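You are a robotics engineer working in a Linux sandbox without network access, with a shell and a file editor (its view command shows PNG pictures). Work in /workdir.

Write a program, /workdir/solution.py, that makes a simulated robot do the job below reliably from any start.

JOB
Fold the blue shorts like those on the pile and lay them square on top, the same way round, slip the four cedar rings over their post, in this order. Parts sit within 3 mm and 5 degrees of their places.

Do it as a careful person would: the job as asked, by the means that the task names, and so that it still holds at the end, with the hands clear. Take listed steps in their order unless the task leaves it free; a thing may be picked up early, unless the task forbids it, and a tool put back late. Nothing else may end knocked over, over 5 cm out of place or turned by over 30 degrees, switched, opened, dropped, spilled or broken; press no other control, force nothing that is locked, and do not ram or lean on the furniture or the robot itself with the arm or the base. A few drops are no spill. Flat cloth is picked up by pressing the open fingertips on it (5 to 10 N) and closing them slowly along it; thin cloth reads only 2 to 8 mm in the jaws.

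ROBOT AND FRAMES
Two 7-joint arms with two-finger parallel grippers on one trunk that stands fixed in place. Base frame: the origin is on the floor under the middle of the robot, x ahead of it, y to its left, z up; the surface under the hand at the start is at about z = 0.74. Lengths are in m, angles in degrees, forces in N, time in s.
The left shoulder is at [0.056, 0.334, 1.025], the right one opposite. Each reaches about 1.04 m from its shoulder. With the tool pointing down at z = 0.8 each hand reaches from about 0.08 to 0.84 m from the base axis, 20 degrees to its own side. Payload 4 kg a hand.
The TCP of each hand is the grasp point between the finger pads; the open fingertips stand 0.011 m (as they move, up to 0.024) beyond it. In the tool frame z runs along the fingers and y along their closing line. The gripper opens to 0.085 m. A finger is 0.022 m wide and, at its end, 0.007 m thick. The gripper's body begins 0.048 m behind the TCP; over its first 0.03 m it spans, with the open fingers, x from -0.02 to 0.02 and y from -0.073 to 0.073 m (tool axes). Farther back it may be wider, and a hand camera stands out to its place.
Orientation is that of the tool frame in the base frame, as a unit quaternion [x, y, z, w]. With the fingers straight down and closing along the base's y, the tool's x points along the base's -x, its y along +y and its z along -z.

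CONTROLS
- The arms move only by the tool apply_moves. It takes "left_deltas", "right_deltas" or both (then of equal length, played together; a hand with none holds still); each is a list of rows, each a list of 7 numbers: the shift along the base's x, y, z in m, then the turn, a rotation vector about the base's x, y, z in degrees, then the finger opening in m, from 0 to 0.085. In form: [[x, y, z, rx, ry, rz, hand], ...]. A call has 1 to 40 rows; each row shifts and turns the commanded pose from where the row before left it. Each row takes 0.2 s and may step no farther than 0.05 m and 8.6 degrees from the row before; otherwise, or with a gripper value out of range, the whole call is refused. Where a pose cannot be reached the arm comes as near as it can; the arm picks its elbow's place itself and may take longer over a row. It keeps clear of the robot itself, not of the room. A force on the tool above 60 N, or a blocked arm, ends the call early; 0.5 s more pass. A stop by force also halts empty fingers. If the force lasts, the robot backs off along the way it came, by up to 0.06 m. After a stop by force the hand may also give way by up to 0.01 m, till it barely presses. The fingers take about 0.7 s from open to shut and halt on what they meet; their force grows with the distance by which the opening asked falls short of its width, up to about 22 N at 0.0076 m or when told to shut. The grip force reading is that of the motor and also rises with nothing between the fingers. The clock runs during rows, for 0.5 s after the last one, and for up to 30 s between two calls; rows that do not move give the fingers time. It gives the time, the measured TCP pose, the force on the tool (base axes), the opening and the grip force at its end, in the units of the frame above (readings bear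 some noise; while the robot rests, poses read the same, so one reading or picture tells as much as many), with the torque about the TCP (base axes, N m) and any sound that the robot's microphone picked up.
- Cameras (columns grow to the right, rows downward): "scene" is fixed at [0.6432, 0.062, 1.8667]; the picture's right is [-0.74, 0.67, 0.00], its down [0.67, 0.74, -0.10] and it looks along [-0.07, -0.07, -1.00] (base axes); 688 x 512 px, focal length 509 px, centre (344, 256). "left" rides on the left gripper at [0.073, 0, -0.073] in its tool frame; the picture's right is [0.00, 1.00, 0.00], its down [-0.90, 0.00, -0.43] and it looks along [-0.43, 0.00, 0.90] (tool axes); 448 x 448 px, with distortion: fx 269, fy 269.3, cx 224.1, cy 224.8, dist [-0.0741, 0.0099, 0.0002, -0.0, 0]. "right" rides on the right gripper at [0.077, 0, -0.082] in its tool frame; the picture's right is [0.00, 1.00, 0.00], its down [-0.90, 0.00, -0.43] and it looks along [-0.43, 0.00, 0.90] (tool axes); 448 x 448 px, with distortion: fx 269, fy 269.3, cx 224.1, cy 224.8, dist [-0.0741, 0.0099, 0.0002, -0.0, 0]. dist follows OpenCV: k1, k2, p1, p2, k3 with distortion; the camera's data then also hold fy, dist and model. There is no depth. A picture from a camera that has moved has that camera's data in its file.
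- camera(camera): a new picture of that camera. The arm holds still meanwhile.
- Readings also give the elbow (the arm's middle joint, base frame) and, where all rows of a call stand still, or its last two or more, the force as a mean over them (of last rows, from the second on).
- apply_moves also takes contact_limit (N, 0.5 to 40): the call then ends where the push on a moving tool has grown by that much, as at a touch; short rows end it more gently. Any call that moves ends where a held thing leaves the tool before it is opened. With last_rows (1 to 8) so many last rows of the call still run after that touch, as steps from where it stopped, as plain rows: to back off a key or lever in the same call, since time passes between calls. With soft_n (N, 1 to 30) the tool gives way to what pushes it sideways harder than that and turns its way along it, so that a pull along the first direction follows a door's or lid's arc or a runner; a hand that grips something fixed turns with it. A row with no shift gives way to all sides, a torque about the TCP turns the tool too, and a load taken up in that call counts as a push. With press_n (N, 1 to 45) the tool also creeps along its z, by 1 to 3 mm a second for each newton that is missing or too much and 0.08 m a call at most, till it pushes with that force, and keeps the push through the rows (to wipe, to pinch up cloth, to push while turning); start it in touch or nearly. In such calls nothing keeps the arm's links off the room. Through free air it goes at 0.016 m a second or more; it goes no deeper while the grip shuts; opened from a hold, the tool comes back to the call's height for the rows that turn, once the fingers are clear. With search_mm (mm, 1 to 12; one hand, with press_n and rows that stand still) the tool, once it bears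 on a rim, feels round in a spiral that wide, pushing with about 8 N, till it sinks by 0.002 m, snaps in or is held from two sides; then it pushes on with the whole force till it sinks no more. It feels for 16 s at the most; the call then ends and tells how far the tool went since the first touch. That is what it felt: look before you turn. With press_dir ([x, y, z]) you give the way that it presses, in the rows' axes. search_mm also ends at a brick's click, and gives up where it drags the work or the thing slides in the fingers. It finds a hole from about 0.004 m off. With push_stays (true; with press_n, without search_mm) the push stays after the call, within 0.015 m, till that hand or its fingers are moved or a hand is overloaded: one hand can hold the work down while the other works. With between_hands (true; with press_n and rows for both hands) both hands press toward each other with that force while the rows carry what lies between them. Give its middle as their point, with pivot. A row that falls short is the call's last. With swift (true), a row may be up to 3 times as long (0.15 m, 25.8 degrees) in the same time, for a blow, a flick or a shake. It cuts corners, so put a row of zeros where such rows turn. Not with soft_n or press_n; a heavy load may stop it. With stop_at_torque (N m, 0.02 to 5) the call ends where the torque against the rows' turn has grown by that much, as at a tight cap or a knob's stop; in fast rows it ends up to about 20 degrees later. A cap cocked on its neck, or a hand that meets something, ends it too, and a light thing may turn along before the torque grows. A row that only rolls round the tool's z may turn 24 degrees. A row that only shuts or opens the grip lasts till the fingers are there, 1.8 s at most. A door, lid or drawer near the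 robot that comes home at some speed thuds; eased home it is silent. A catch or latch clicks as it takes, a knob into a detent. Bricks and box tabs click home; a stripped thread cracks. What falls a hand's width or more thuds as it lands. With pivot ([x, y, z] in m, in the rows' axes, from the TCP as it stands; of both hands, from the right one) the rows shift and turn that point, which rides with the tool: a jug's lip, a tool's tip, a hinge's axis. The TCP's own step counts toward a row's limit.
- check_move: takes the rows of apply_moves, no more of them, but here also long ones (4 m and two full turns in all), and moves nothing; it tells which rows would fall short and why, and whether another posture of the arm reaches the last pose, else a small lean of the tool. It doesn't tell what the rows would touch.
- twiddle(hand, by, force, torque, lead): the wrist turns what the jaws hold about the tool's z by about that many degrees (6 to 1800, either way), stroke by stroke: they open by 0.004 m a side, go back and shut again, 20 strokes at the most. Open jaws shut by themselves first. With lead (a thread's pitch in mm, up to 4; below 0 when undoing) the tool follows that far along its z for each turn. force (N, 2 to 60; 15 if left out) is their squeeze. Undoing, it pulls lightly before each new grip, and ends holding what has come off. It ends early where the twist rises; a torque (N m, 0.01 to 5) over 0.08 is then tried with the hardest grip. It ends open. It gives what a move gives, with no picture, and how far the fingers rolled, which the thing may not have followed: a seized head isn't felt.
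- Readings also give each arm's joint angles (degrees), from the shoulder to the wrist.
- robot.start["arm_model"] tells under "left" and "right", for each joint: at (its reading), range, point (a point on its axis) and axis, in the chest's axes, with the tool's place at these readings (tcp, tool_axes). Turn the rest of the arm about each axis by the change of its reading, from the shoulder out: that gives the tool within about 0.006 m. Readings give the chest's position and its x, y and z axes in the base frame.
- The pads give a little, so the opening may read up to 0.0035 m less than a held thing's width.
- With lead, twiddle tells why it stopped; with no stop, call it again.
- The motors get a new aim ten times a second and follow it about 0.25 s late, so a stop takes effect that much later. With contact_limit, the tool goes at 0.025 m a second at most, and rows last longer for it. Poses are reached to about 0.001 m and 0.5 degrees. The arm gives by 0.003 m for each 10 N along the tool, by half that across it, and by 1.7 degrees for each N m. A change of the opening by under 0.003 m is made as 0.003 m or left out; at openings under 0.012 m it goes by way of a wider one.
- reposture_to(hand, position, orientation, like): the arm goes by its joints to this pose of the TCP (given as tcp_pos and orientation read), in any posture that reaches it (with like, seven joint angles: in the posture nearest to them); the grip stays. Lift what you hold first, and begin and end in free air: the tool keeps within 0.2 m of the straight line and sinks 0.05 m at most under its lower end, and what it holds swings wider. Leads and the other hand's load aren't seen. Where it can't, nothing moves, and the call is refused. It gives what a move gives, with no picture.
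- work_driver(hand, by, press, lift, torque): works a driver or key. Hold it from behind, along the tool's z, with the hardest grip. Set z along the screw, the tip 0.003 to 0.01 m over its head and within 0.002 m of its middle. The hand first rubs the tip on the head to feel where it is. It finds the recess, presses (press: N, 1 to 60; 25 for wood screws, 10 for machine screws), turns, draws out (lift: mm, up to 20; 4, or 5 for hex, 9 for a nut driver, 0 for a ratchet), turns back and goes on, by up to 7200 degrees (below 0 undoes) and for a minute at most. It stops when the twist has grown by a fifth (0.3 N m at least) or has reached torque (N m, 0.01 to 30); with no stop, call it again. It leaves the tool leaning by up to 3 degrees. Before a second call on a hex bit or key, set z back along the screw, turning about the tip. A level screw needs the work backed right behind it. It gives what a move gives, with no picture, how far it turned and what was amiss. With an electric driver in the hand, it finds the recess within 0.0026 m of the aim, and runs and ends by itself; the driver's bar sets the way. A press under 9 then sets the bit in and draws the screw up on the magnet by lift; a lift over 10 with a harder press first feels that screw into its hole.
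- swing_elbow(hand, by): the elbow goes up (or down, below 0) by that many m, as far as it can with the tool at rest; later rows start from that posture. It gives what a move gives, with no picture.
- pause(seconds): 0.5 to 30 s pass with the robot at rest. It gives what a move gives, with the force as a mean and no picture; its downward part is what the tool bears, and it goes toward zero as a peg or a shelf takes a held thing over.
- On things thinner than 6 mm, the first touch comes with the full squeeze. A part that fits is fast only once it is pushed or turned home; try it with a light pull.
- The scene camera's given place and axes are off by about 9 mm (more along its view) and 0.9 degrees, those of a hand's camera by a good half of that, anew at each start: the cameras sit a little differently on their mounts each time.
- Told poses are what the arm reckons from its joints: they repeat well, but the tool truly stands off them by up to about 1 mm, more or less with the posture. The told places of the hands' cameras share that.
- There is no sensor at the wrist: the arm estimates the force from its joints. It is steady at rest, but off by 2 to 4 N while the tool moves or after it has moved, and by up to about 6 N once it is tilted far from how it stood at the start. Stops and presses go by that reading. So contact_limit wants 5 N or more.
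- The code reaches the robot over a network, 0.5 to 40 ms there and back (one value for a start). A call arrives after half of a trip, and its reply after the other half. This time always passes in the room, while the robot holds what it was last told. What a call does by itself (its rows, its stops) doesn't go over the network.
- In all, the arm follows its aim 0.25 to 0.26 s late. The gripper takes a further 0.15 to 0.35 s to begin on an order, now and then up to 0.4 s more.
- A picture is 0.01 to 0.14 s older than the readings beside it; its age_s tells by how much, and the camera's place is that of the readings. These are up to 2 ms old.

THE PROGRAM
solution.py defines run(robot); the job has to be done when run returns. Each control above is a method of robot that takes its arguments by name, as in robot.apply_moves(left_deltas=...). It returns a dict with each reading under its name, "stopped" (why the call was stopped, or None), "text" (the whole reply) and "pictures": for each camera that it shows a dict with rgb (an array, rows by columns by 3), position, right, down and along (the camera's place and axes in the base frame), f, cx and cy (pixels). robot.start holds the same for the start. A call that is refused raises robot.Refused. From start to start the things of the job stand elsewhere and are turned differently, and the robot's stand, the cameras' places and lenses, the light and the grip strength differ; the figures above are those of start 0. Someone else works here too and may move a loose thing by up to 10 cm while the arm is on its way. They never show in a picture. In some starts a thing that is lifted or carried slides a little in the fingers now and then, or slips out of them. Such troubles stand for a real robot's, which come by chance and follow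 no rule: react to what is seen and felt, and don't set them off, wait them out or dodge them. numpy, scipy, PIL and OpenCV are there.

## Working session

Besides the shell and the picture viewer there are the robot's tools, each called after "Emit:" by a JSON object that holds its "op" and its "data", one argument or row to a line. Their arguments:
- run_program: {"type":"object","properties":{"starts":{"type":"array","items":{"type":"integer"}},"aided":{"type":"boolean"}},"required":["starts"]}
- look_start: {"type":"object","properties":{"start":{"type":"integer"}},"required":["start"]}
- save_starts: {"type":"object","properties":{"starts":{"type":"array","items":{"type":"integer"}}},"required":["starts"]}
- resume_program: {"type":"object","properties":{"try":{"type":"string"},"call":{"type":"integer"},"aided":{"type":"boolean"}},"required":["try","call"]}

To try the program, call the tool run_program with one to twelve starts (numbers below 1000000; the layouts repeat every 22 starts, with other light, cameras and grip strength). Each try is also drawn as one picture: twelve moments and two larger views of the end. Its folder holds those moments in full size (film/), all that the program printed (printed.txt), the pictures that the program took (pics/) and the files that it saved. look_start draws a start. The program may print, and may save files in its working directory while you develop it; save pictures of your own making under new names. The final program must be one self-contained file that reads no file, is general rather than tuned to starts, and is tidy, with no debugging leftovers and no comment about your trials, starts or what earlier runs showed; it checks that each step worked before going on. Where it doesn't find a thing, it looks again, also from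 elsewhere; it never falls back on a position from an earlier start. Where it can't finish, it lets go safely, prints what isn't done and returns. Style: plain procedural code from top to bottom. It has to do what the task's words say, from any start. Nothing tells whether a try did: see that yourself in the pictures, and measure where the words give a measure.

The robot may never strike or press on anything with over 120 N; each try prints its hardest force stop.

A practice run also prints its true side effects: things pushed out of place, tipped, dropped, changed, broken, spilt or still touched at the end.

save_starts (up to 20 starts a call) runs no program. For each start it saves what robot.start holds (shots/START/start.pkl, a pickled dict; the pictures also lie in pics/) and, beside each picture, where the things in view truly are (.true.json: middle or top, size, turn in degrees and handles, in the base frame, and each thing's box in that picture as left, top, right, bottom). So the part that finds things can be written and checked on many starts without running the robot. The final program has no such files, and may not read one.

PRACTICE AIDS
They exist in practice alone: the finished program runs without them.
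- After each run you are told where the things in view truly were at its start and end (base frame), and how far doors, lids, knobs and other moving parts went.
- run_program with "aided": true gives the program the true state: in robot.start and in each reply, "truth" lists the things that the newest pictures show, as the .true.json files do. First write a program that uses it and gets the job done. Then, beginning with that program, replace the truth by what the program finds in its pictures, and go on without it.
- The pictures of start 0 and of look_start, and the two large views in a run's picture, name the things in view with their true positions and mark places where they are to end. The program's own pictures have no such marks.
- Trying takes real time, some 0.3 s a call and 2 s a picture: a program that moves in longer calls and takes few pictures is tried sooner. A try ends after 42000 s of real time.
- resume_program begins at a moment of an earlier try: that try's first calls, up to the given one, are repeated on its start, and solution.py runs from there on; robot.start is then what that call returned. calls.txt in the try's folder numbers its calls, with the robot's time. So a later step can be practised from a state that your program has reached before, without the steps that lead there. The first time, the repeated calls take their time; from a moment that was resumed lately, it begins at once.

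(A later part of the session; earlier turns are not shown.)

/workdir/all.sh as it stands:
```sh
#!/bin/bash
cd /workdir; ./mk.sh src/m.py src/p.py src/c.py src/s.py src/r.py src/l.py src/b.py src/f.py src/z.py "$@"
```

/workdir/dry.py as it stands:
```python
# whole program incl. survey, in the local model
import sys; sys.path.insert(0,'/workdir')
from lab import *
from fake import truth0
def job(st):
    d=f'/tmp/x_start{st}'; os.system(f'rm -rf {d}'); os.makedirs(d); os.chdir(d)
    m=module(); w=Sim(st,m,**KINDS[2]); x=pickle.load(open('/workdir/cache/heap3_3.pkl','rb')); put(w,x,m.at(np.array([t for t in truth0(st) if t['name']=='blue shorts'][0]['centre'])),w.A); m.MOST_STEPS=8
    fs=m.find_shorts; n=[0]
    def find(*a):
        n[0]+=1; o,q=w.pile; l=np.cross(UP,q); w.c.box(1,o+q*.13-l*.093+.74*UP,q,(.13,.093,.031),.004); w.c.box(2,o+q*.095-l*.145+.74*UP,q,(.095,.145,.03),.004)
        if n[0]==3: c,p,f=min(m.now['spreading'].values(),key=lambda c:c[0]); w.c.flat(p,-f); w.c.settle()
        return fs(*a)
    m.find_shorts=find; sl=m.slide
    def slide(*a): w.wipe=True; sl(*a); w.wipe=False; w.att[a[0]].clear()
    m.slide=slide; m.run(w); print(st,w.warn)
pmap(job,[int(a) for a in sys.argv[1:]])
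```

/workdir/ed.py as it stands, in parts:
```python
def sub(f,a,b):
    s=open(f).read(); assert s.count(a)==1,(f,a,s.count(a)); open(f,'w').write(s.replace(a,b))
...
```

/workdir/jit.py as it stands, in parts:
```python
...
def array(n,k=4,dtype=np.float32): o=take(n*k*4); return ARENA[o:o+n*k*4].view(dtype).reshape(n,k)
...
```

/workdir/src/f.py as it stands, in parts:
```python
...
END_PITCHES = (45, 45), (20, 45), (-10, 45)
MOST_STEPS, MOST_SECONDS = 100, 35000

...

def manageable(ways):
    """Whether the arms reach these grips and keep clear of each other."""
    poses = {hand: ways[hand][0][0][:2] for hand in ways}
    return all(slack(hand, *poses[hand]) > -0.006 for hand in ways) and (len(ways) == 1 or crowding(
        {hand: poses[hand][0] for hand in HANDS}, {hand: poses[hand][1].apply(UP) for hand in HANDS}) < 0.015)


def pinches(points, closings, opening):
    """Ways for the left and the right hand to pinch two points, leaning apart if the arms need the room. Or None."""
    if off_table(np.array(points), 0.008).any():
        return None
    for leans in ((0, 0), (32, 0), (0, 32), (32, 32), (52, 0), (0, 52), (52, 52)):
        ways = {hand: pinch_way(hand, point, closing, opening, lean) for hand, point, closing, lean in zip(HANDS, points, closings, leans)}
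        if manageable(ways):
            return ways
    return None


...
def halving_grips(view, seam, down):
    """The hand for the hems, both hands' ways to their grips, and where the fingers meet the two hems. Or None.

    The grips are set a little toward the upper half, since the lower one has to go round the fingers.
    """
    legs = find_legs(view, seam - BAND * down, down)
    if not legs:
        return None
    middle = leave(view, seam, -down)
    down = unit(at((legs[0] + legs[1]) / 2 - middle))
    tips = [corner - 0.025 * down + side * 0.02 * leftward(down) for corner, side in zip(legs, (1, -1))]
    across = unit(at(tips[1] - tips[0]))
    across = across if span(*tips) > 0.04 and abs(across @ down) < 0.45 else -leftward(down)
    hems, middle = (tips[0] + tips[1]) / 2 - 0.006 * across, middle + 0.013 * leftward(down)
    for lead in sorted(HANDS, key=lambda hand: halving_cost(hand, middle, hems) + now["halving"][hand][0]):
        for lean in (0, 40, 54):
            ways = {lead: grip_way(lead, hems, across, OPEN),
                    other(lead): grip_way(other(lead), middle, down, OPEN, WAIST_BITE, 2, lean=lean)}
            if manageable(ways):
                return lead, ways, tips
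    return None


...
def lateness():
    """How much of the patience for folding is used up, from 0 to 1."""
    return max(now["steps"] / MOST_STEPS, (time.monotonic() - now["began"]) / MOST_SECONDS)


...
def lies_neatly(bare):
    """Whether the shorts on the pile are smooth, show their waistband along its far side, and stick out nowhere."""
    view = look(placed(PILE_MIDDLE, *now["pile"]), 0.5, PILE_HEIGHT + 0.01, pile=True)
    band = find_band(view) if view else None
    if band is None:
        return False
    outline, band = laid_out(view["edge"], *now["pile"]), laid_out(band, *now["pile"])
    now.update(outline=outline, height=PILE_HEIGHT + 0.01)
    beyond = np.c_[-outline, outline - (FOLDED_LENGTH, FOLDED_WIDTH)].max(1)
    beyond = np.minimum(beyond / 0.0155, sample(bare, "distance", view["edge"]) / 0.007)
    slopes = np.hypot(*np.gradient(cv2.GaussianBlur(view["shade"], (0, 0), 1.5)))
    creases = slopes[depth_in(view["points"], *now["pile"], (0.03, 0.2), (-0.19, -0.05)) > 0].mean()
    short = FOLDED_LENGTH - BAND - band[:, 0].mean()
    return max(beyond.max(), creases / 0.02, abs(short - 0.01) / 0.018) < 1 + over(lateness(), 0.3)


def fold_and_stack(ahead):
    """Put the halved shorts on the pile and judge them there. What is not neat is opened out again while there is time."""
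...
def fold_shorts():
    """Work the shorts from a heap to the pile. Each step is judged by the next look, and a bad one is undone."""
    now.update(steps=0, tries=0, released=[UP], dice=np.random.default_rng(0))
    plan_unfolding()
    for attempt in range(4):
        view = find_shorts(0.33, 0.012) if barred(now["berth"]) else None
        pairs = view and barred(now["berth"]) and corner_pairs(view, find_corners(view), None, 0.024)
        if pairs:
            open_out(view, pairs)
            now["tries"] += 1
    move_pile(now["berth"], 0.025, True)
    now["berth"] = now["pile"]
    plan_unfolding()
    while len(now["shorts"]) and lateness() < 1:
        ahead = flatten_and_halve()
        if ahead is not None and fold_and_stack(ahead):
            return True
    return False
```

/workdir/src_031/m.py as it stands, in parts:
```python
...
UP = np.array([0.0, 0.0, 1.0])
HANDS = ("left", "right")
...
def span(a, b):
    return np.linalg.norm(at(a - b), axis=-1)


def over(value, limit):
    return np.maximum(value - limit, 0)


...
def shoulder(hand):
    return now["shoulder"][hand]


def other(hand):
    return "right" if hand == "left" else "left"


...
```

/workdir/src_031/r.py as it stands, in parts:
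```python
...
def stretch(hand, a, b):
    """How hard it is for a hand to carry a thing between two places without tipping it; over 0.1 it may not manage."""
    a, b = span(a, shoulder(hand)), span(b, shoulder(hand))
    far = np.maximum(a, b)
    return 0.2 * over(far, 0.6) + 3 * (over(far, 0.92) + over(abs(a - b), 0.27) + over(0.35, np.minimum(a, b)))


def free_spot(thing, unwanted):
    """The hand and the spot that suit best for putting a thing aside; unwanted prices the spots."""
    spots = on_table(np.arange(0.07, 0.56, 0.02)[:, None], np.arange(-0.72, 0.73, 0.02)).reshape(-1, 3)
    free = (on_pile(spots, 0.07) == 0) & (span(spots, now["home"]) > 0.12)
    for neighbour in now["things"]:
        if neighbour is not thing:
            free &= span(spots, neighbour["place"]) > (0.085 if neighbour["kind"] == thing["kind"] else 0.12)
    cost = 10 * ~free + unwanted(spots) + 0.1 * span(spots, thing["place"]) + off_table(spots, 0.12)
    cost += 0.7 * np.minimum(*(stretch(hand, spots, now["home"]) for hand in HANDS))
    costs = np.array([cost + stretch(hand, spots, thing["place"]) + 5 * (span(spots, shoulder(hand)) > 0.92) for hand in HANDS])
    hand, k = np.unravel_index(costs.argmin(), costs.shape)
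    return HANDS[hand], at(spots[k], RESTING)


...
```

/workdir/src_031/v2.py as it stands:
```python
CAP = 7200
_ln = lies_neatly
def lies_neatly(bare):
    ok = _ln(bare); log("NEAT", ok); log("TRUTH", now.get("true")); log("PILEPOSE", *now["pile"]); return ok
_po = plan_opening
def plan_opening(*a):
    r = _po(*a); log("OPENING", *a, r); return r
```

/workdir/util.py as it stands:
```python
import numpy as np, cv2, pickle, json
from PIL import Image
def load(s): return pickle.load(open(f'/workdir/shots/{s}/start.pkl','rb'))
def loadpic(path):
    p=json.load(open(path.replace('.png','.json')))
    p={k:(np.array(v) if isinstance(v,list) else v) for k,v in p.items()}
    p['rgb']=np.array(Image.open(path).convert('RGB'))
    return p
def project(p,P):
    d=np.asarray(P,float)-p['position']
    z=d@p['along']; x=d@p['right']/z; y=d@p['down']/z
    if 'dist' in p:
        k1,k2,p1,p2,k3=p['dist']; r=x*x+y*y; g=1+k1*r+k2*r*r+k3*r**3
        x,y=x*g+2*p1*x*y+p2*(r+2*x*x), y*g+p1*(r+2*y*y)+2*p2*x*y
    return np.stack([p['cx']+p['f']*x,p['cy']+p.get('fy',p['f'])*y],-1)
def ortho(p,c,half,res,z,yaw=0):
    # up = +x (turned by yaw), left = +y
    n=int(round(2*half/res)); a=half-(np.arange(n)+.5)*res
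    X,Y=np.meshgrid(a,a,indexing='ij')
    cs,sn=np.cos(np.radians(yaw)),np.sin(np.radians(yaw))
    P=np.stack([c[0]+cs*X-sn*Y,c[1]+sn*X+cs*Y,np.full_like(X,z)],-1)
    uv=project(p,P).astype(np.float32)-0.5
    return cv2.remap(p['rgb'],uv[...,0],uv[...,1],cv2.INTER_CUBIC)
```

```bash
cd /workdir; export OMP_NUM_THREADS=1; python - <<'E'
from ed import sub
f='src/f.py'
sub(f,'''def manageable(ways):
    """Whether the arms reach these grips and keep clear of each other."""''','''def manageable(ways, give=0.015):
    """Whether the arms reach these grips and keep clear of each other, if an elbow gives way by so much."""''')
sub(f,'''{hand: poses[hand][1].apply(UP) for hand in HANDS}) < 0.015)''','''{hand: poses[hand][1].apply(UP) for hand in HANDS}) < give)''')
sub(f,'''        for lean in (0, 40, 54):
''','''        for lean, give in ((0, 0.015), (40, 0.015), (54, 0.06)):
''')
sub(f,'''            if manageable(ways):
                return lead, ways, tips''','''            if manageable(ways, give):
                return lead, ways, tips''')
sub(f,'MOST_STEPS, MOST_SECONDS = 100, 35000','MOST_STEPS, MOST_SECONDS = 140, 31000')
sub(f,'< 1 + over(lateness(), 0.3)','< 1 + 1.3 * over(lateness(), 0.45)')
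sub(f,'''        if ahead is not None and fold_and_stack(ahead):
            return True
    return False''','''        if ahead is not None and fold_and_stack(ahead):
            return True
        print("The fold did not come out neat.")
    return False''')
sub('src/r.py','''    costs = np.array([cost + stretch(hand, spots, thing["place"]) + 5 * (span(spots, shoulder(hand)) > 0.92) for hand in HANDS])
''','''    costs = np.array([cost + stretch(hand, spots, thing["place"]) + 5 * (span(spots, shoulder(hand)) > 0.92)
                      + 2 * over(span(thing["place"], shoulder(hand)), 0.82) for hand in HANDS])
''')
E
./all.sh src/d.py src/v2.py; time timeout 560 python dry.py 0 7 2>&1 | tail; grep -l Traceback /tmp/x_start{0,7}/log.txt; grep -hE "^(> (halve|stack|spread|open_out)|< (halve|stack)|NEAT)" /tmp/x_start{0,7}/log.txt | cut -c1-50
```

```text
    from sim import *
  File "/workdir/sim.py", line 5, in <module>
    from world import World,PILES,TAB
  File "/workdir/world.py", line 12, in <module>
    SPR={'heap':sprite('015_start11',1,(.687,-.011),0),'open':sprite('015_start231',3,(.53,0),180),'flat':sprite('015_start11',5,(.745,-.12),-90)}
                ~~~~~~^^^^^^^^^^^^^^^^^^^^^^^^^^^^^^^^
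  File "/workdir/world.py", line 9, in sprite
    p=loadpic(sorted(glob.glob(f'/workdir/runs/{run}/pics/*scene.png'))[k]); im=ortho(p,origin,.6,.002,.745,hd); f=im.astype(float)
              ~~~~~~~~~~~~~~~~~~~~~~~~~~~~~~~~~~~~~~~~~~~~~~~~~~~~~~~~~^^^
IndexError: list index out of range
> open_out real=93 [0.367, [0.467, 0.103, 0.745], 
> spread real=100 left [0.233, [0.838, -0.003, 0.7
> halve real=107 right <ways> [[0.812, -0.141, 0.7
< halve [0.707, 0.707, -0.0]
< halved_neatly True
> stack real=113 <view> [0.587, 0.139, 0.74] [0.84
< stack True
NEAT False
> open_out real=127 [1.496, [0.544, 0.314, 0.745],
> open_out real=135 [1.337, [0.893, 0.156, 0.745],
> open_out real=143 [1.191, [0.852, 0.142, 0.745],
> open_out real=62 [0.368, [0.631, 0.788, 0.745], 
> open_out real=69 [0.33, [0.433, 0.505, 0.745], [
> halve real=75 left <ways> [[0.376, 0.655, 0.745]
< halve [0.5, -0.866, -0.0]
< halved_neatly True
> stack real=81 <view> [0.624, 0.621, 0.74] [0.279
< stack True
NEAT True
real	0m0.392s
user	0m0.339s
sys	0m0.049s
```

```bash
cd /workdir; sed -n 1,30p world.py | cut -c1-260; grep -n SPR *.py | cut -c1-160; ls runs | sed 's/_start.*//' | uniq -c | tr '\n' ' '; ls runs/015_start11 runs/031_start6059 | head -30; du -sh runs; df -h /workdir | tail -1
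```

```text
# a drawn stand-in world, for dry runs of the whole program
import sys,os,pickle,json,glob,importlib.util,time,numpy as np,cv2
from scipy.spatial.transform import Rotation as Rot
from fake import Fake,module,truth0
from util import loadpic,ortho
TAB={5:(0,.42),12:(0,.42),18:(0,.42),0:(0,.43),1:(0,.46),2:(44,.56),3:(-45,.516),4:(0,.416),6:(0,.42),7:(44,.52),8:(0,.42),9:(0,.46),10:(-45,.504),11:(0,.42),13:(45,.568),14:(45,.5),15:(0,.42),16:(0,.42),17:(0,.42),19:(0,.42),20:(-45,.516),21:(0,.42)}
PILES=pickle.load(open('/workdir/piles.pkl','rb'))
def sprite(run,k,origin,hd,flip=False):
    p=loadpic(sorted(glob.glob(f'/workdir/runs/{run}/pics/*scene.png'))[k]); im=ortho(p,origin,.6,.002,.745,hd); f=im.astype(float)
    m=((f[...,2]-f[...,0])/(f.sum(-1)+20)>.08).astype(np.uint8); n,l,st,_=cv2.connectedComponentsWithStats(cv2.morphologyEx(m,cv2.MORPH_OPEN,np.ones((7,7)))); m=l==1+st[1:,4].argmax() if k>1 else l==l[300,300]
    return (im[:,::-1],m[:,::-1]) if flip else (im,m)
SPR={'heap':sprite('015_start11',1,(.687,-.011),0),'open':sprite('015_start231',3,(.53,0),180),'flat':sprite('015_start11',5,(.745,-.12),-90)}
class World(Fake):
    def __init__(s,st,m):
        super().__init__(st); s.m=m; T=truth0(st); a,d=TAB[st]; s.A=m.way(a); s.L=m.leftward(s.A); heap=m.at(np.array([t for t in T if t['name']=='blue shorts'][0]['centre']))
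        s.O=s.A*d+s.L*(heap@s.L); s.cloth=('heap',heap,s.A); s.pile=(m.at(np.r_[PILES[st][0][:2],0]),m.way(PILES[st][1])); s.rings=[]
        for t in T:
            if t['name']=='ring post': s.post=m.at(np.array(t['centre']),.7475)
            if t['name']=='cedar ring' and all(m.span(np.array(t['centre']),r)>.01 for r in s.rings): s.rings.append(m.at(np.array(t['centre']),.7475))
        for u,v in ((.06,-.3),(.07,.5),(.45,.3),(.06,-.55)):
            p=m.at(s.O+s.A*u+s.L*v,.7475)
            if len(s.rings)<4 and all(m.span(p,r)>.1 for r in s.rings+[s.post]): s.rings.append(p)
        s.held={}; s.warn={}; s.op={'left':.085,'right':.085}; s.pics=0
        s.mount={h:np.random.RandomState(st+k).randn(6)*[.003,.003,.012,.006,.006,.006] for k,h in enumerate(m.HANDS)}
        u,v=np.meshgrid(np.arange(448)+.5,np.arange(448)+.5); p=s.start['pictures']['left']; s.rays={}
        for h in m.HANDS:
            p=s.start['pictures'][h]; K=np.array([[p['f'],0,p['cx']],[0,p['fy'],p['cy']],[0,0,1]]); xy=cv2.undistortPoints(np.dstack([u,v]).reshape(-1,1,2),K,np.array(p['dist'])).reshape(448,448,2); s.rays[h]=np.dstack([xy,np.ones((448,448))])
    def pose(s,h): return np.array(s.r[h+'_tcp_pos']),Rot.from_quat(s.r[h+'_orientation'])
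    def flag(s,kind,v):
        who=[f.function for f in __import__('inspect').stack(0) if f.function in ('open_out','spread','halve','drag_pile','push','stack','shift','thread','calibrate','look','scan','fetch','take_up','slide')][-1:]
world.py:12:SPR={'heap':sprite('015_start11',1,(.687,-.011),0),'open':sprite('015_start231',3,(.53,0),180),'flat':sprite('015_start11',5,(.745,-.12),-90)}
world.py:88:            if kind in SPR:
world.py:90:                k=cv2.remap(SPR[kind][1].astype(np.uint8),mx,my,cv2.INTER_NEAREST)>0; im[k]=cv2.remap(np.ascontiguousarray(SPR[kind][0]),mx,my,cv2.I
      1 003       1 004       1 005       2 006       1 007       1 008       1 009       1 010       1 011       1 012       1 013       2 014      12 015      12 016      12 017      12 018      12 020       6 021      12 022      12 023      12 024      12 025      12 026      12 027      12 028      12 029      12 030      12 031       4 032 runs/015_start11:
calls.txt
film.png
printed.txt
solution.py

runs/031_start6059:
calls.txt
film
film.png
log.txt
pics
printed.txt
s001.pkl
s002.pkl
s003.pkl
s004.pkl
s005.pkl
s006.pkl
s007.pkl
s008.pkl
s009.pkl
s010.pkl
s011.pkl
s012.pkl
s013.pkl
s014.pkl
s015.pkl
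s016.pkl
s017.pkl
7.1G	runs
/dev/vda        252G  9.6G   72G  12% /
```

```bash
cd /workdir; export OMP_NUM_THREADS=1; sed -i "s/^SPR=.*/SPR={}/" world.py; rm -rf /tmp/x_start0 /tmp/x_start7; time timeout 560 python dry.py 0 7 2>&1 | tail; grep -l Traceback /tmp/x_start{0,7}/log.txt; grep -hE "^(> (halve|stack|spread|open_out|shift|thread )|< (halve|stack)|NEAT)" /tmp/x_start{0,7}/log.txt | cut -c1-40 | tr '\n' '|'
```

```text
The fold did not come out neat.
The fold did not come out neat.
Not done: the shorts do not lie folded on the pile.
7 {'close:layopen_out': 0.011, 'j7:laystack': 179.568}
The fold did not come out neat.
The fold did not come out neat.
Not done: the shorts do not lie folded on the pile.
Not done: the post is not back in its place.
Not done: not all four rings are on the post.
0 {'j7:surveysurvey': 180.0, 'j7:let_golay': 173.445}
> shift real=85 left {'kind': 'post', 'p|> shift real=85 left {'kind': 'ring', 'p|> shift real=85 left {'kind': 'ring', 'p|> shift real=86 right {'kind': 'ring', '|> open_out real=100 [0.367, [0.467, 0.10|> spread real=108 left [0.233, [0.838, -|> halve real=115 right <ways> [[0.812, -|< halve [0.707, 0.707, -0.0]|< halved_neatly True|> stack real=123 <view> [0.587, 0.139, 0|< stack True|NEAT False|> open_out real=138 [1.543, [0.504, 0.29|> open_out real=146 [1.502, [0.903, 0.16|> open_out real=155 [0.38, [0.785, 0.452|> shift real=172 left {'kind': 'post', '|> shift real=52 left {'kind': 'ring', 'p|> shift real=53 left {'kind': 'ring', 'p|> shift real=53 left {'kind': 'ring', 'p|> shift real=54 left {'kind': 'ring', 'p|> open_out real=68 [0.368, [0.631, 0.788|> open_out real=76 [0.33, [0.433, 0.505,|> halve real=83 left <ways> [[0.376, 0.6|< halve [0.5, -0.866, -0.0]|< halved_neatly True|> stack real=90 <view> [0.624, 0.621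, 0.|< stack True|NEAT False|> open_out real=107 [1.273, [0.596, 0.59|> open_out real=116 [1.376, [0.692, 0.51|> open_out real=123 [1.322, [0.642, 0.34|> thread real=144 left {'kind': 'ring', |> thread real=144 left {'kind': 'ring', |> thread real=145 left {'kind': 'ring', |> thread real=145 left {'kind': 'ring', |real	2m58.481s
user	5m16.836s
sys	0m3.880s
```

```bash
cd /workdir; awk '/^< fold_shorts/{p=1} p' /tmp/x_start0/log.txt | grep -vE "^   move|^VIEW|fit_shape|^PILE" | cut -c1-330 | head -30; grep -E "^> shift" /tmp/x_start0/log.txt | cut -c1-150; grep -n "post" sim.py | cut -c1-220 | head
```

```text
< fold_shorts False
> move_pile real=169 [[0.681, -0.252, 0.74], [0.981, -0.196, -0.0]] 0.007 False
> push real=169 [[0.681, -0.252, 0.74], [0.981, -0.196, -0.0]]
< push True
> push real=169 [[0.681, -0.252, 0.74], [0.981, -0.196, -0.0]]
< push True
> push real=170 [[0.681, -0.252, 0.74], [0.981, -0.196, -0.0]]
< push True
> push real=170 [[0.681, -0.252, 0.74], [0.981, -0.196, -0.0]]
< push True
< move_pile True
> return_post real=171
< list_things []
< list_things [{'kind': 'post', 'place': [0.566, 0.653, 0.747]}, {'kind': 'ring', 'place': [0.578, -0.149, 0.748]}, {'kind': 'ring', 'place': [0.686, 0.635, 0.748]}, {'kind': 'ring', 'place': [0.611, -0.708, 0.748]}, {'kind': 'ring', 'place': [0.764, 0.676, 0.748]}]
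> shift real=172 left {'kind': 'post', 'place': [0.566, 0.653, 0.747]} [0.662, 0.256, 0.747]
< spot [0.567, 0.652, 0.747]
< shift True
< spot None
< list_things []
< list_things [{'kind': 'ring', 'place': [0.578, -0.149, 0.748]}, {'kind': 'ring', 'place': [0.686, 0.635, 0.748]}, {'kind': 'ring', 'place': [0.611, -0.708, 0.748]}, {'kind': 'ring', 'place': [0.764, 0.676, 0.748]}]
< list_things [{'kind': 'ring', 'place': [0.578, -0.149, 0.748]}, {'kind': 'ring', 'place': [0.686, 0.635, 0.748]}, {'kind': 'ring', 'place': [0.611, -0.708, 0.748]}, {'kind': 'ring', 'place': [0.764, 0.676, 0.748]}]
< list_things [{'kind': 'ring', 'place': [0.578, -0.149, 0.748]}, {'kind': 'ring', 'place': [0.686, 0.635, 0.748]}, {'kind': 'ring', 'place': [0.611, -0.708, 0.748]}, {'kind': 'ring', 'place': [0.764, 0.676, 0.748]}]
< return_post False
> thread_rings real=178
< thread_rings False
> shift real=85 left {'kind': 'post', 'place': [0.663, 0.256, 0.747]} [0.567, 0.652, 0.747]
> shift real=85 left {'kind': 'ring', 'place': [0.471, 0.262, 0.748]} [0.687, 0.634, 0.747]
> shift real=85 left {'kind': 'ring', 'place': [0.786, 0.353, 0.748]} [0.766, 0.675, 0.747]
> shift real=86 right {'kind': 'ring', 'place': [0.522, -0.428, 0.748]} [0.61, -0.707, 0.747]
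> shift real=172 left {'kind': 'post', 'place': [0.566, 0.653, 0.747]} [0.662, 0.256, 0.747]
73:    def reposture_to(s,**k):
74:        s.jump=True; r=World.reposture_to(s,**k); s.jump=False; s.advance(s.cur,1.5); return r
94:    """program module and world, as after the survey and with rings and post out of the way"""
95:    m=module(); w=Sim(st,m,**kw); m.log=lambda *a:0; m.begin(w); m.now.update(table=(m.at(w.O,.74),w.A),pile=(m.at(w.pile[0],.74),w.pile[1]),things=[],looked='left',mount=dict(w.mount)); w.rings=[]; w.post=np.array([9
```

```bash
cd /workdir; ./all.sh; rm -rf src_033; cp -r src src_033; cp solution.py final_033.py; wc solution.py; python - <<'E'
import ast,re,builtins
s=open('solution.py').read(); t=ast.parse(s)
defs={n.name for n in t.body if isinstance(n,ast.FunctionDef)}|{x.id for n in t.body if isinstance(n,ast.Assign) for g in n.targets for x in ast.walk(g) if isinstance(x,ast.Name)}|{(a.asname or a.name) for n in t.body if isinstance(n,(ast.Import,ast.ImportFrom)) for a in n.names}
loads=[x.id for x in ast.walk(t) if isinstance(x,ast.Name) and isinstance(x.ctx,ast.Load)]
print('unused',[d for d in defs if d not in loads])
stores={x.id for x in ast.walk(t) if isinstance(x,ast.Name) and isinstance(x.ctx,ast.Store)}|{x.arg for x in ast.walk(t) if isinstance(x,ast.arg)}|{x.name for x in ast.walk(t) if isinstance(x,ast.FunctionDef)}
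print('undefined',set(loads)-defs-stores-set(dir(builtins)))
print('longest',max(map(len,s.split('\n'))))
E
grep -nE "open\(|pickle|truth|log\(|import os|trial|start [0-9]" solution.py; grep -n "print(" solution.py; grep -n "MOST_SECONDS" solution.py
```

```text
 1931 12696 96517 solution.py
unused []
undefined set()
longest 142
464:                shade=np.log(cv2.GaussianBlur(rgb.sum(-1), (0, 0), 0.5) + 20))
673:        shade = np.log(rgb.sum(-1) + 30)
1907:        print("The fold did not come out neat.")
1916:        print("Not done: the shorts, the pile, the post or the rings were not found; nothing was moved.")
1921:            print("Not done: the shorts do not lie folded on the pile.")
1923:            print("Not done: the pile is not back in its place.")
1925:            print("Not done: the post is not back in its place.")
1927:            print("Not done: not all four rings are on the post.")
1380:MOST_STEPS, MOST_SECONDS = 140, 31000
1793:    return max(now["steps"] / MOST_STEPS, (time.monotonic() - now["began"]) / MOST_SECONDS)
```

Emit:
{"op": "run_program", "data": {
  "starts": [5036,5037,5038,5039,5040,5041,5042,5043,5044,5045,5046,5047],
  "aided": false
}}

```text
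start 5036: the program ran to its end; ended at 4839 s after 1758 calls; force stops 0; side effects: none; picture: runs/033_start5036/film.png
truly, at the start (base frame, m): blue shorts middle [0.595, -0.546, 0.766], its own corners (two of the hem, then the upper outer ends) [[0.67, -0.514, 0.741], [0.546, -0.64, 0.741], [0.6, -0.535, 0.761], [0.627, -0.55, 0.768]], the middle of its top edge [0.675, -0.527, 0.764], 21% lying open; ring post middle [0.926, -0.315, 0.782], turned -23.0 degrees; cedar ring middle [0.708, -0.173, 0.747], turned -179.0 degrees; cedar ring middle [0.768, -0.435, 0.747], turned -169.0 degrees; cedar ring middle [0.32, -0.523, 0.747], turned 12.0 degrees; cedar ring middle [0.145, -0.681, 0.747], turned 107.0 degrees
truly, at the end (base frame, m): blue shorts middle [0.403, -0.809, 0.787], its own corners (two of the hem, then the upper outer ends) [[0.392, -0.943, 0.774], [0.329, -0.909, 0.788], [0.467, -0.953, 0.8], [0.446, -0.935, 0.773]], the middle of its top edge [0.568, -0.84, 0.781], 28% lying open; ring post middle [0.932, -0.317, 0.782], turned -28.0 degrees; cedar ring middle [0.932, -0.317, 0.808], turned -163.0 degrees; cedar ring middle [0.932, -0.316, 0.763], turned -164.0 degrees; cedar ring middle [0.931, -0.318, 0.793], turned 52.0 degrees; cedar ring middle [0.932, -0.317, 0.778], turned -142.0 degrees; folded shorts middle [0.403, -0.824, 0.764], turned -133.0 degrees; folded shorts middle [0.396, -0.821, 0.748], turned -136.0 degrees
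The fold did not come out neat.
The fold did not come out neat.
The fold did not come out neat.
The fold did not come out neat.
The fold did not come out neat.
The fold did not come out neat.

start 5037: the program ran to its end; ended at 2898 s after 1130 calls; force stops 0; side effects: none; picture: runs/033_start5037/film.png
truly, at the start (base frame, m): blue shorts middle [0.672, 0.078, 0.766], its own corners (two of the hem, then the upper outer ends) [[0.707, 0.151, 0.741], [0.698, -0.025, 0.741], [0.669, 0.089, 0.761], [0.699, 0.096, 0.768]], the middle of its top edge [0.719, 0.145, 0.764], 21% lying open; ring post middle [0.575, 0.329, 0.782], turned -21.0 degrees; cedar ring middle [0.711, 0.325, 0.747], turned 113.0 degrees; cedar ring middle [0.677, 0.439, 0.747], turned -47.0 degrees; cedar ring middle [0.462, -0.235, 0.747], turned 173.0 degrees; cedar ring middle [0.464, -0.33, 0.747], turned 139.0 degrees
truly, at the end (base frame, m): blue shorts middle [0.697, -0.308, 0.784], its own corners (two of the hem, then the upper outer ends) [[0.767, -0.45, 0.793], [0.774, -0.442, 0.794], [0.836, -0.358, 0.778], [0.815, -0.4, 0.782]], the middle of its top edge [0.821, -0.24, 0.778], 29% lying open; ring post middle [0.578, 0.326, 0.782], turned -21.0 degrees; cedar ring middle [0.578, 0.327, 0.808], turned -54.0 degrees; cedar ring middle [0.578, 0.325, 0.778], turned -135.0 degrees
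The fold did not come out neat.
The fold did not come out neat.
The fold did not come out neat.
The fold did not come out neat.
The fold did not come out neat.
The fold did not come out neat.

start 5038: the program ran to its end; ended at 633 s after 292 calls; force stops 0; side effects: none; picture: runs/033_start5038/film.png
truly, at the start (base frame, m): blue shorts middle [0.654, -0.004, 0.766], its own corners (two of the hem, then the upper outer ends) [[0.682, 0.072, 0.741], [0.689, -0.104, 0.741], [0.649, 0.007, 0.761], [0.679, 0.017, 0.768]], the middle of its top edge [0.695, 0.068, 0.764], 21% lying open; ring post middle [0.663, 0.256, 0.782], turned 16.0 degrees; cedar ring middle [0.472, 0.262, 0.747], turned 90.0 degrees; cedar ring middle [0.787, 0.353, 0.747], turned 44.0 degrees; cedar ring middle [0.578, -0.149, 0.747], turned -119.0 degrees; cedar ring middle [0.522, -0.428, 0.747], turned 6.0 degrees; folded shorts middle [0.783, -0.429, 0.764], turned -102.0 degrees; folded shorts middle [0.781, -0.42, 0.748], turned -104.0 degrees
truly, at the end (base frame, m): blue shorts middle [0.772, -0.407, 0.784], its own corners (two of the hem, then the upper outer ends) [[0.822, -0.573, 0.777], [0.807, -0.56, 0.782], [0.883, -0.492, 0.796], [0.896, -0.484, 0.779]], the middle of its top edge [0.923, -0.324, 0.79], 28% lying open; ring post middle [0.665, 0.257, 0.782], turned 15.0 degrees; cedar ring middle [0.665, 0.256, 0.763], turned 99.0 degrees; cedar ring middle [0.665, 0.257, 0.778], turned 37.0 degrees; cedar ring middle [0.665, 0.257, 0.808], turned -92.0 degrees; cedar ring middle [0.665, 0.258, 0.793], turned 60.0 degrees

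start 5039: the program ran to its end; ended at 1815 s after 712 calls; force stops 0; side effects: none; picture: runs/033_start5039/film.png
truly, at the start (base frame, m): blue shorts middle [0.724, -0.12, 0.766], its own corners (two of the hem, then the upper outer ends) [[0.748, -0.043, 0.741], [0.764, -0.219, 0.741], [0.718, -0.11, 0.761], [0.748, -0.099, 0.768]], the middle of its top edge [0.761, -0.047, 0.764], 21% lying open; ring post middle [0.564, 0.245, 0.782], turned -19.0 degrees; cedar ring middle [0.664, 0.211, 0.747], turned 34.0 degrees; cedar ring middle [0.658, 0.096, 0.747], turned -125.0 degrees; cedar ring middle [0.531, -0.667, 0.747], turned -39.0 degrees; cedar ring middle [0.583, -0.313, 0.747], turned 82.0 degrees
truly, at the end (base frame, m): blue shorts middle [0.853, -0.505, 0.785], its own corners (two of the hem, then the upper outer ends) [[0.893, -0.638, 0.777], [0.868, -0.658, 0.779], [0.942, -0.612, 0.779], [0.928, -0.625, 0.788]], the middle of its top edge [1.001, -0.489, 0.786], 27% lying open; ring post middle [0.568, 0.246, 0.782], turned -20.0 degrees; cedar ring middle [0.569, 0.246, 0.793], turned 34.0 degrees; cedar ring middle [0.567, 0.246, 0.808], turned -116.0 degrees; cedar ring middle [0.569, 0.246, 0.778], turned 46.0 degrees; cedar ring middle [0.568, 0.247, 0.763], turned 127.0 degrees
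The fold did not come out neat.
The fold did not come out neat.
The fold did not come out neat.

start 5040: the program ran to its end; ended at 2743 s after 1023 calls; force stops 0; side effects: none; picture: runs/033_start5040/film.png
truly, at the start (base frame, m): blue shorts middle [0.514, 0.619, 0.766], its own corners (two of the hem, then the upper outer ends) [[0.484, 0.693, 0.741], [0.607, 0.568, 0.741], [0.503, 0.623, 0.761], [0.519, 0.651, 0.768]], the middle of its top edge [0.497, 0.699, 0.764], 21% lying open; ring post middle [0.364, 0.749, 0.782], turned -136.0 degrees; cedar ring middle [0.288, 0.811, 0.747], turned -44.0 degrees; cedar ring middle [0.238, 0.725, 0.747], turned 93.0 degrees; cedar ring middle [0.647, 0.221, 0.747], turned 126.0 degrees; cedar ring middle [0.818, 0.164, 0.747], turned 125.0 degrees
truly, at the end (base frame, m): blue shorts middle [0.881, 0.467, 0.789], its own corners (two of the hem, then the upper outer ends) [[1.016, 0.414, 0.79], [0.969, 0.337, 0.783], [1.005, 0.429, 0.795], [1.002, 0.469, 0.775]], the middle of its top edge [0.98, 0.583, 0.793], 26% lying open; ring post middle [0.364, 0.751, 0.782], turned -136.0 degrees; cedar ring middle [0.364, 0.752, 0.808], turned 80.0 degrees
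The fold did not come out neat.
The fold did not come out neat.
The fold did not come out neat.
The fold did not come out neat.

start 5041: the program ran to its end; ended at 6115 s after 2237 calls; force stops 1, the hardest at 60 N; side effects: none; picture: runs/033_start5041/film.png
truly, at the start (base frame, m): blue shorts middle [0.6, -0.447, 0.766], its own corners (two of the hem, then the upper outer ends) [[0.673, -0.414, 0.741], [0.553, -0.542, 0.741], [0.604, -0.436, 0.761], [0.632, -0.451, 0.768]], the middle of its top edge [0.679, -0.426, 0.764], 21% lying open; ring post middle [0.862, -0.115, 0.782], turned 4.0 degrees; cedar ring middle [0.729, -0.23, 0.747], turned -39.0 degrees; cedar ring middle [0.73, -0.105, 0.747], turned 137.0 degrees; cedar ring middle [0.451, -0.578, 0.747], turned -150.0 degrees; cedar ring middle [0.176, -0.706, 0.747], turned 61.0 degrees; folded shorts middle [0.326, -0.866, 0.764], turned -137.0 degrees; folded shorts middle [0.321, -0.859, 0.748], turned -139.0 degrees
truly, at the end (base frame, m): blue shorts middle [0.306, -0.86, 0.789], its own corners (two of the hem, then the upper outer ends) [[0.228, -0.937, 0.783], [0.334, -0.993, 0.779], [0.304, -0.97, 0.784], [0.408, -0.988, 0.789]], the middle of its top edge [0.481, -0.923, 0.772], 28% lying open; ring post middle [0.866, -0.116, 0.782], turned 3.0 degrees; cedar ring middle [0.867, -0.116, 0.808], turned -80.0 degrees; folded shorts middle [0.324, -0.871, 0.764], turned -136.0 degrees; folded shorts middle [0.327, -0.866, 0.748], turned -143.0 degrees
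The fold did not come out neat.
The fold did not come out neat.
The fold did not come out neat.
The fold did not come out neat.
The fold did not come out neat.

start 5042: the program ran to its end; ended at 614 s after 284 calls; force stops 0; side effects: none; picture: runs/033_start5042/film.png
truly, at the start (base frame, m): blue shorts middle [0.639, 0.286, 0.766], its own corners (two of the hem, then the upper outer ends) [[0.673, 0.359, 0.741], [0.666, 0.183, 0.741], [0.635, 0.297, 0.761], [0.666, 0.304, 0.768]], the middle of its top edge [0.686, 0.354, 0.764], 21% lying open; ring post middle [0.54, 0.729, 0.782], turned 155.0 degrees; cedar ring middle [0.563, 0.831, 0.747], turned -40.0 degrees; cedar ring middle [0.58, 0.619, 0.747], turned -13.0 degrees; cedar ring middle [0.467, -0.061, 0.747], turned 76.0 degrees; cedar ring middle [0.515, -0.199, 0.747], turned 95.0 degrees
truly, at the end (base frame, m): blue shorts middle [0.719, -0.058, 0.787], its own corners (two of the hem, then the upper outer ends) [[0.836, -0.171, 0.773], [0.796, -0.185, 0.775], [0.87, -0.097, 0.802], [0.848, -0.112, 0.782]], the middle of its top edge [0.856, 0.061, 0.783], 28% lying open; ring post middle [0.543, 0.733, 0.782], turned 154.0 degrees; cedar ring middle [0.544, 0.733, 0.763], turned -43.0 degrees; cedar ring middle [0.543, 0.733, 0.778], turned -5.0 degrees; cedar ring middle [0.543, 0.733, 0.808], turned 144.0 degrees; cedar ring middle [0.543, 0.733, 0.793], turned -170.0 degrees

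start 5043: the program ran to its end; ended at 1512 s after 654 calls; force stops 0; side effects: none; picture: runs/033_start5043/film.png
truly, at the start (base frame, m): blue shorts middle [0.677, 0.055, 0.766], its own corners (two of the hem, then the upper outer ends) [[0.681, 0.136, 0.741], [0.74, -0.03, 0.741], [0.669, 0.064, 0.761], [0.695, 0.082, 0.768]], the middle of its top edge [0.695, 0.136, 0.764], 21% lying open; ring post middle [0.538, 0.497, 0.782], turned 131.0 degrees; cedar ring middle [0.809, 0.419, 0.747], turned 111.0 degrees; cedar ring middle [0.673, 0.409, 0.747], turned 98.0 degrees; cedar ring middle [0.525, -0.426, 0.747], turned 10.0 degrees; cedar ring middle [0.558, -0.198, 0.747], turned 30.0 degrees
truly, at the end (base frame, m): blue shorts middle [0.764, -0.34, 0.785], its own corners (two of the hem, then the upper outer ends) [[0.89, -0.421, 0.792], [0.874, -0.448, 0.785], [0.913, -0.372, 0.772], [0.854, -0.364, 0.798]], the middle of its top edge [0.853, -0.248, 0.784], 27% lying open; ring post middle [0.544, 0.498, 0.782], turned 132.0 degrees; cedar ring middle [0.544, 0.497, 0.808], turned 109.0 degrees; cedar ring middle [0.544, 0.498, 0.793], turned 131.0 degrees; cedar ring middle [0.544, 0.498, 0.778], turned 99.0 degrees; cedar ring middle [0.543, 0.498, 0.763], turned 90.0 degrees
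The fold did not come out neat.
The fold did not come out neat.

start 5044: the program ran to its end; ended at 1095 s after 481 calls; force stops 0; side effects: none; picture: runs/033_start5044/film.png
truly, at the start (base frame, m): blue shorts middle [0.664, 0.093, 0.766], its own corners (two of the hem, then the upper outer ends) [[0.668, 0.174, 0.741], [0.727, 0.008, 0.741], [0.656, 0.102, 0.761], [0.682, 0.12, 0.768]], the middle of its top edge [0.682, 0.173, 0.764], 21% lying open; ring post middle [0.758, 0.305, 0.782], turned 8.0 degrees; cedar ring middle [0.488, 0.447, 0.747], turned 158.0 degrees; cedar ring middle [0.607, 0.474, 0.747], turned -147.0 degrees; cedar ring middle [0.562, -0.209, 0.747], turned 166.0 degrees; cedar ring middle [0.55, -0.277, 0.747], turned 87.0 degrees
truly, at the end (base frame, m): blue shorts middle [0.8, -0.341, 0.784], its own corners (two of the hem, then the upper outer ends) [[0.925, -0.438, 0.786], [0.894, -0.429, 0.774], [0.943, -0.362, 0.798], [0.944, -0.367, 0.785]], the middle of its top edge [0.91, -0.217, 0.791], 27% lying open; ring post middle [0.763, 0.304, 0.782], turned 8.0 degrees; cedar ring middle [0.763, 0.305, 0.778], turned 140.0 degrees; cedar ring middle [0.763, 0.305, 0.763], turned -168.0 degrees; cedar ring middle [0.764, 0.305, 0.808], turned -165.0 degrees; cedar ring middle [0.764, 0.304, 0.793], turned 133.0 degrees
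The fold did not come out neat.

start 5045: the program ran to its end; ended at 2732 s after 1019 calls; force stops 0; side effects: none; picture: runs/033_start5045/film.png
truly, at the start (base frame, m): blue shorts middle [0.505, 0.635, 0.766], its own corners (two of the hem, then the upper outer ends) [[0.471, 0.709, 0.741], [0.601, 0.589, 0.741], [0.494, 0.64, 0.761], [0.508, 0.668, 0.768]], the middle of its top edge [0.483, 0.715, 0.764], 21% lying open; ring post middle [0.126, 0.746, 0.782], turned -104.0 degrees; cedar ring middle [0.249, 0.66, 0.747], turned -2.0 degrees; cedar ring middle [0.274, 0.776, 0.747], turned -45.0 degrees; cedar ring middle [0.54, 0.373, 0.747], turned -67.0 degrees; cedar ring middle [0.585, 0.211, 0.747], turned -70.0 degrees
truly, at the end (base frame, m): blue shorts middle [0.846, 0.324, 0.787], its own corners (two of the hem, then the upper outer ends) [[0.961, 0.262, 0.799], [0.937, 0.23, 0.796], [0.982, 0.291, 0.798], [0.976, 0.307, 0.776]], the middle of its top edge [0.951, 0.418, 0.786], 26% lying open; ring post middle [0.127, 0.746, 0.782], turned -104.0 degrees; cedar ring middle [0.127, 0.746, 0.778], turned 19.0 degrees; cedar ring middle [0.127, 0.746, 0.808], turned -25.0 degrees; cedar ring middle [0.128, 0.746, 0.763], turned 9.0 degrees; cedar ring middle [0.126, 0.746, 0.793], turned 25.0 degrees
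The fold did not come out neat.
The fold did not come out neat.
The fold did not come out neat.
The fold did not come out neat.

start 5046: the program ran to its end; ended at 5681 s after 2165 calls; force stops 0; side effects: none; picture: runs/033_start5046/film.png
truly, at the start (base frame, m): blue shorts middle [0.663, -0.101, 0.766], its own corners (two of the hem, then the upper outer ends) [[0.694, -0.026, 0.741], [0.693, -0.202, 0.741], [0.659, -0.09, 0.761], [0.689, -0.082, 0.768]], the middle of its top edge [0.707, -0.031, 0.764], 21% lying open; ring post middle [0.673, 0.292, 0.782], turned 134.0 degrees; cedar ring middle [0.49, 0.452, 0.747], turned -100.0 degrees; cedar ring middle [0.72, 0.121, 0.747], turned -12.0 degrees; cedar ring middle [0.518, -0.332, 0.747], turned 40.0 degrees; cedar ring middle [0.459, -0.517, 0.747], turned -85.0 degrees
truly, at the end (base frame, m): blue shorts middle [0.717, -0.444, 0.787], its own corners (two of the hem, then the upper outer ends) [[0.835, -0.55, 0.786], [0.759, -0.548, 0.773], [0.855, -0.481, 0.797], [0.841, -0.465, 0.788]], the middle of its top edge [0.817, -0.326, 0.803], 26% lying open; ring post middle [0.673, 0.292, 0.782], turned 141.0 degrees; cedar ring middle [0.673, 0.292, 0.778], turned -118.0 degrees; cedar ring middle [0.673, 0.291, 0.763], turned 6.0 degrees; cedar ring middle [0.672, 0.291, 0.808], turned 91.0 degrees; cedar ring middle [0.673, 0.292, 0.793], turned 4.0 degrees; folded shorts middle [0.732, -0.451, 0.764], turned -79.0 degrees
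The fold did not come out neat.
The fold did not come out neat.
The fold did not come out neat.
The fold did not come out neat.
The fold did not come out neat.
The fold did not come out neat.
The fold did not come out neat.
The fold did not come out neat.
The fold did not come out neat.

start 5047: the program ran to its end; ended at 762 s after 363 calls; force stops 0; side effects: none; picture: runs/033_start5047/film.png
truly, at the start (base frame, m): blue shorts middle [0.729, -0.045, 0.766], its own corners (two of the hem, then the upper outer ends) [[0.761, 0.029, 0.741], [0.757, -0.147, 0.741], [0.725, -0.034, 0.761], [0.755, -0.026, 0.768]], the middle of its top edge [0.774, 0.024, 0.764], 21% lying open; ring post middle [0.737, 0.387, 0.782], turned -162.0 degrees; cedar ring middle [0.557, 0.298, 0.747], turned -118.0 degrees; cedar ring middle [0.636, 0.182, 0.747], turned -151.0 degrees; cedar ring middle [0.578, -0.354, 0.747], turned 61.0 degrees; cedar ring middle [0.55, -0.151, 0.747], turned 99.0 degrees
truly, at the end (base frame, m): blue shorts middle [0.803, -0.493, 0.784], its own corners (two of the hem, then the upper outer ends) [[0.851, -0.645, 0.788], [0.827, -0.646, 0.785], [0.9, -0.586, 0.803], [0.914, -0.587, 0.78]], the middle of its top edge [0.963, -0.449, 0.795], 28% lying open; ring post middle [0.742, 0.393, 0.782], turned -162.0 degrees; cedar ring middle [0.741, 0.393, 0.778], turned -71.0 degrees; cedar ring middle [0.742, 0.393, 0.793], turned -141.0 degrees; cedar ring middle [0.742, 0.394, 0.808], turned 127.0 degrees; cedar ring middle [0.741, 0.394, 0.763], turned 142.0 degrees
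```

```bash
cd /workdir; cmp solution.py final_033.py && echo same; for d in runs/033_*; do echo $d $(ls $d/pics | wc -l) $(ls $d/film | wc -l) $(stat -c %y $d/calls.txt | cut -c12-19) $(ls $d | tr '\n' ' '); done; ls runs/033_start5041/film; ls runs/033_start5041/pics | tail -8; grep -v -E "s (camera|apply_moves|reposture_to)$" runs/033_start5041/calls.txt | cut -c1-200 | head -8; python -c "
from PIL import Image; import glob
print([Image.open(f).size for f in sorted(glob.glob('runs/033_start5041/film/*.png'))[-3:]], Image.open('runs/033_start5041/film.png').size)"
```

```text
same
runs/033_start5036 650 12 00:00:00 calls.txt film film.png pics printed.txt solution.py
runs/033_start5037 426 12 00:00:00 calls.txt film film.png pics printed.txt solution.py
runs/033_start5038 130 12 00:00:00 calls.txt film film.png pics printed.txt solution.py
runs/033_start5039 258 12 00:00:00 calls.txt film film.png pics printed.txt solution.py
runs/033_start5040 374 12 00:00:00 calls.txt film film.png pics printed.txt solution.py
runs/033_start5041 868 12 00:00:00 calls.txt film film.png pics printed.txt solution.py
runs/033_start5042 130 12 00:00:00 calls.txt film film.png pics printed.txt solution.py
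runs/033_start5043 264 12 00:00:00 calls.txt film film.png pics printed.txt solution.py
runs/033_start5044 192 12 00:00:00 calls.txt film film.png pics printed.txt solution.py
runs/033_start5045 374 12 00:00:00 calls.txt film film.png pics printed.txt solution.py
runs/033_start5046 804 12 00:00:00 calls.txt film film.png pics printed.txt solution.py
runs/033_start5047 160 12 00:00:00 calls.txt film film.png pics printed.txt solution.py
00_0s.png
01_91s.png
02_307s.png
03_601s.png
04_1039s.png
05_1437s.png
06_2202s.png
07_3010s.png
08_3714s.png
09_4341s.png
10_5339s.png
11_6115s.png
977_right.json
977_right.png
979_right.json
979_right.png
990_right.json
990_right.png
992_right.json
992_right.png
[(640, 400), (640, 400), (640, 400)] (1280, 1000)
```

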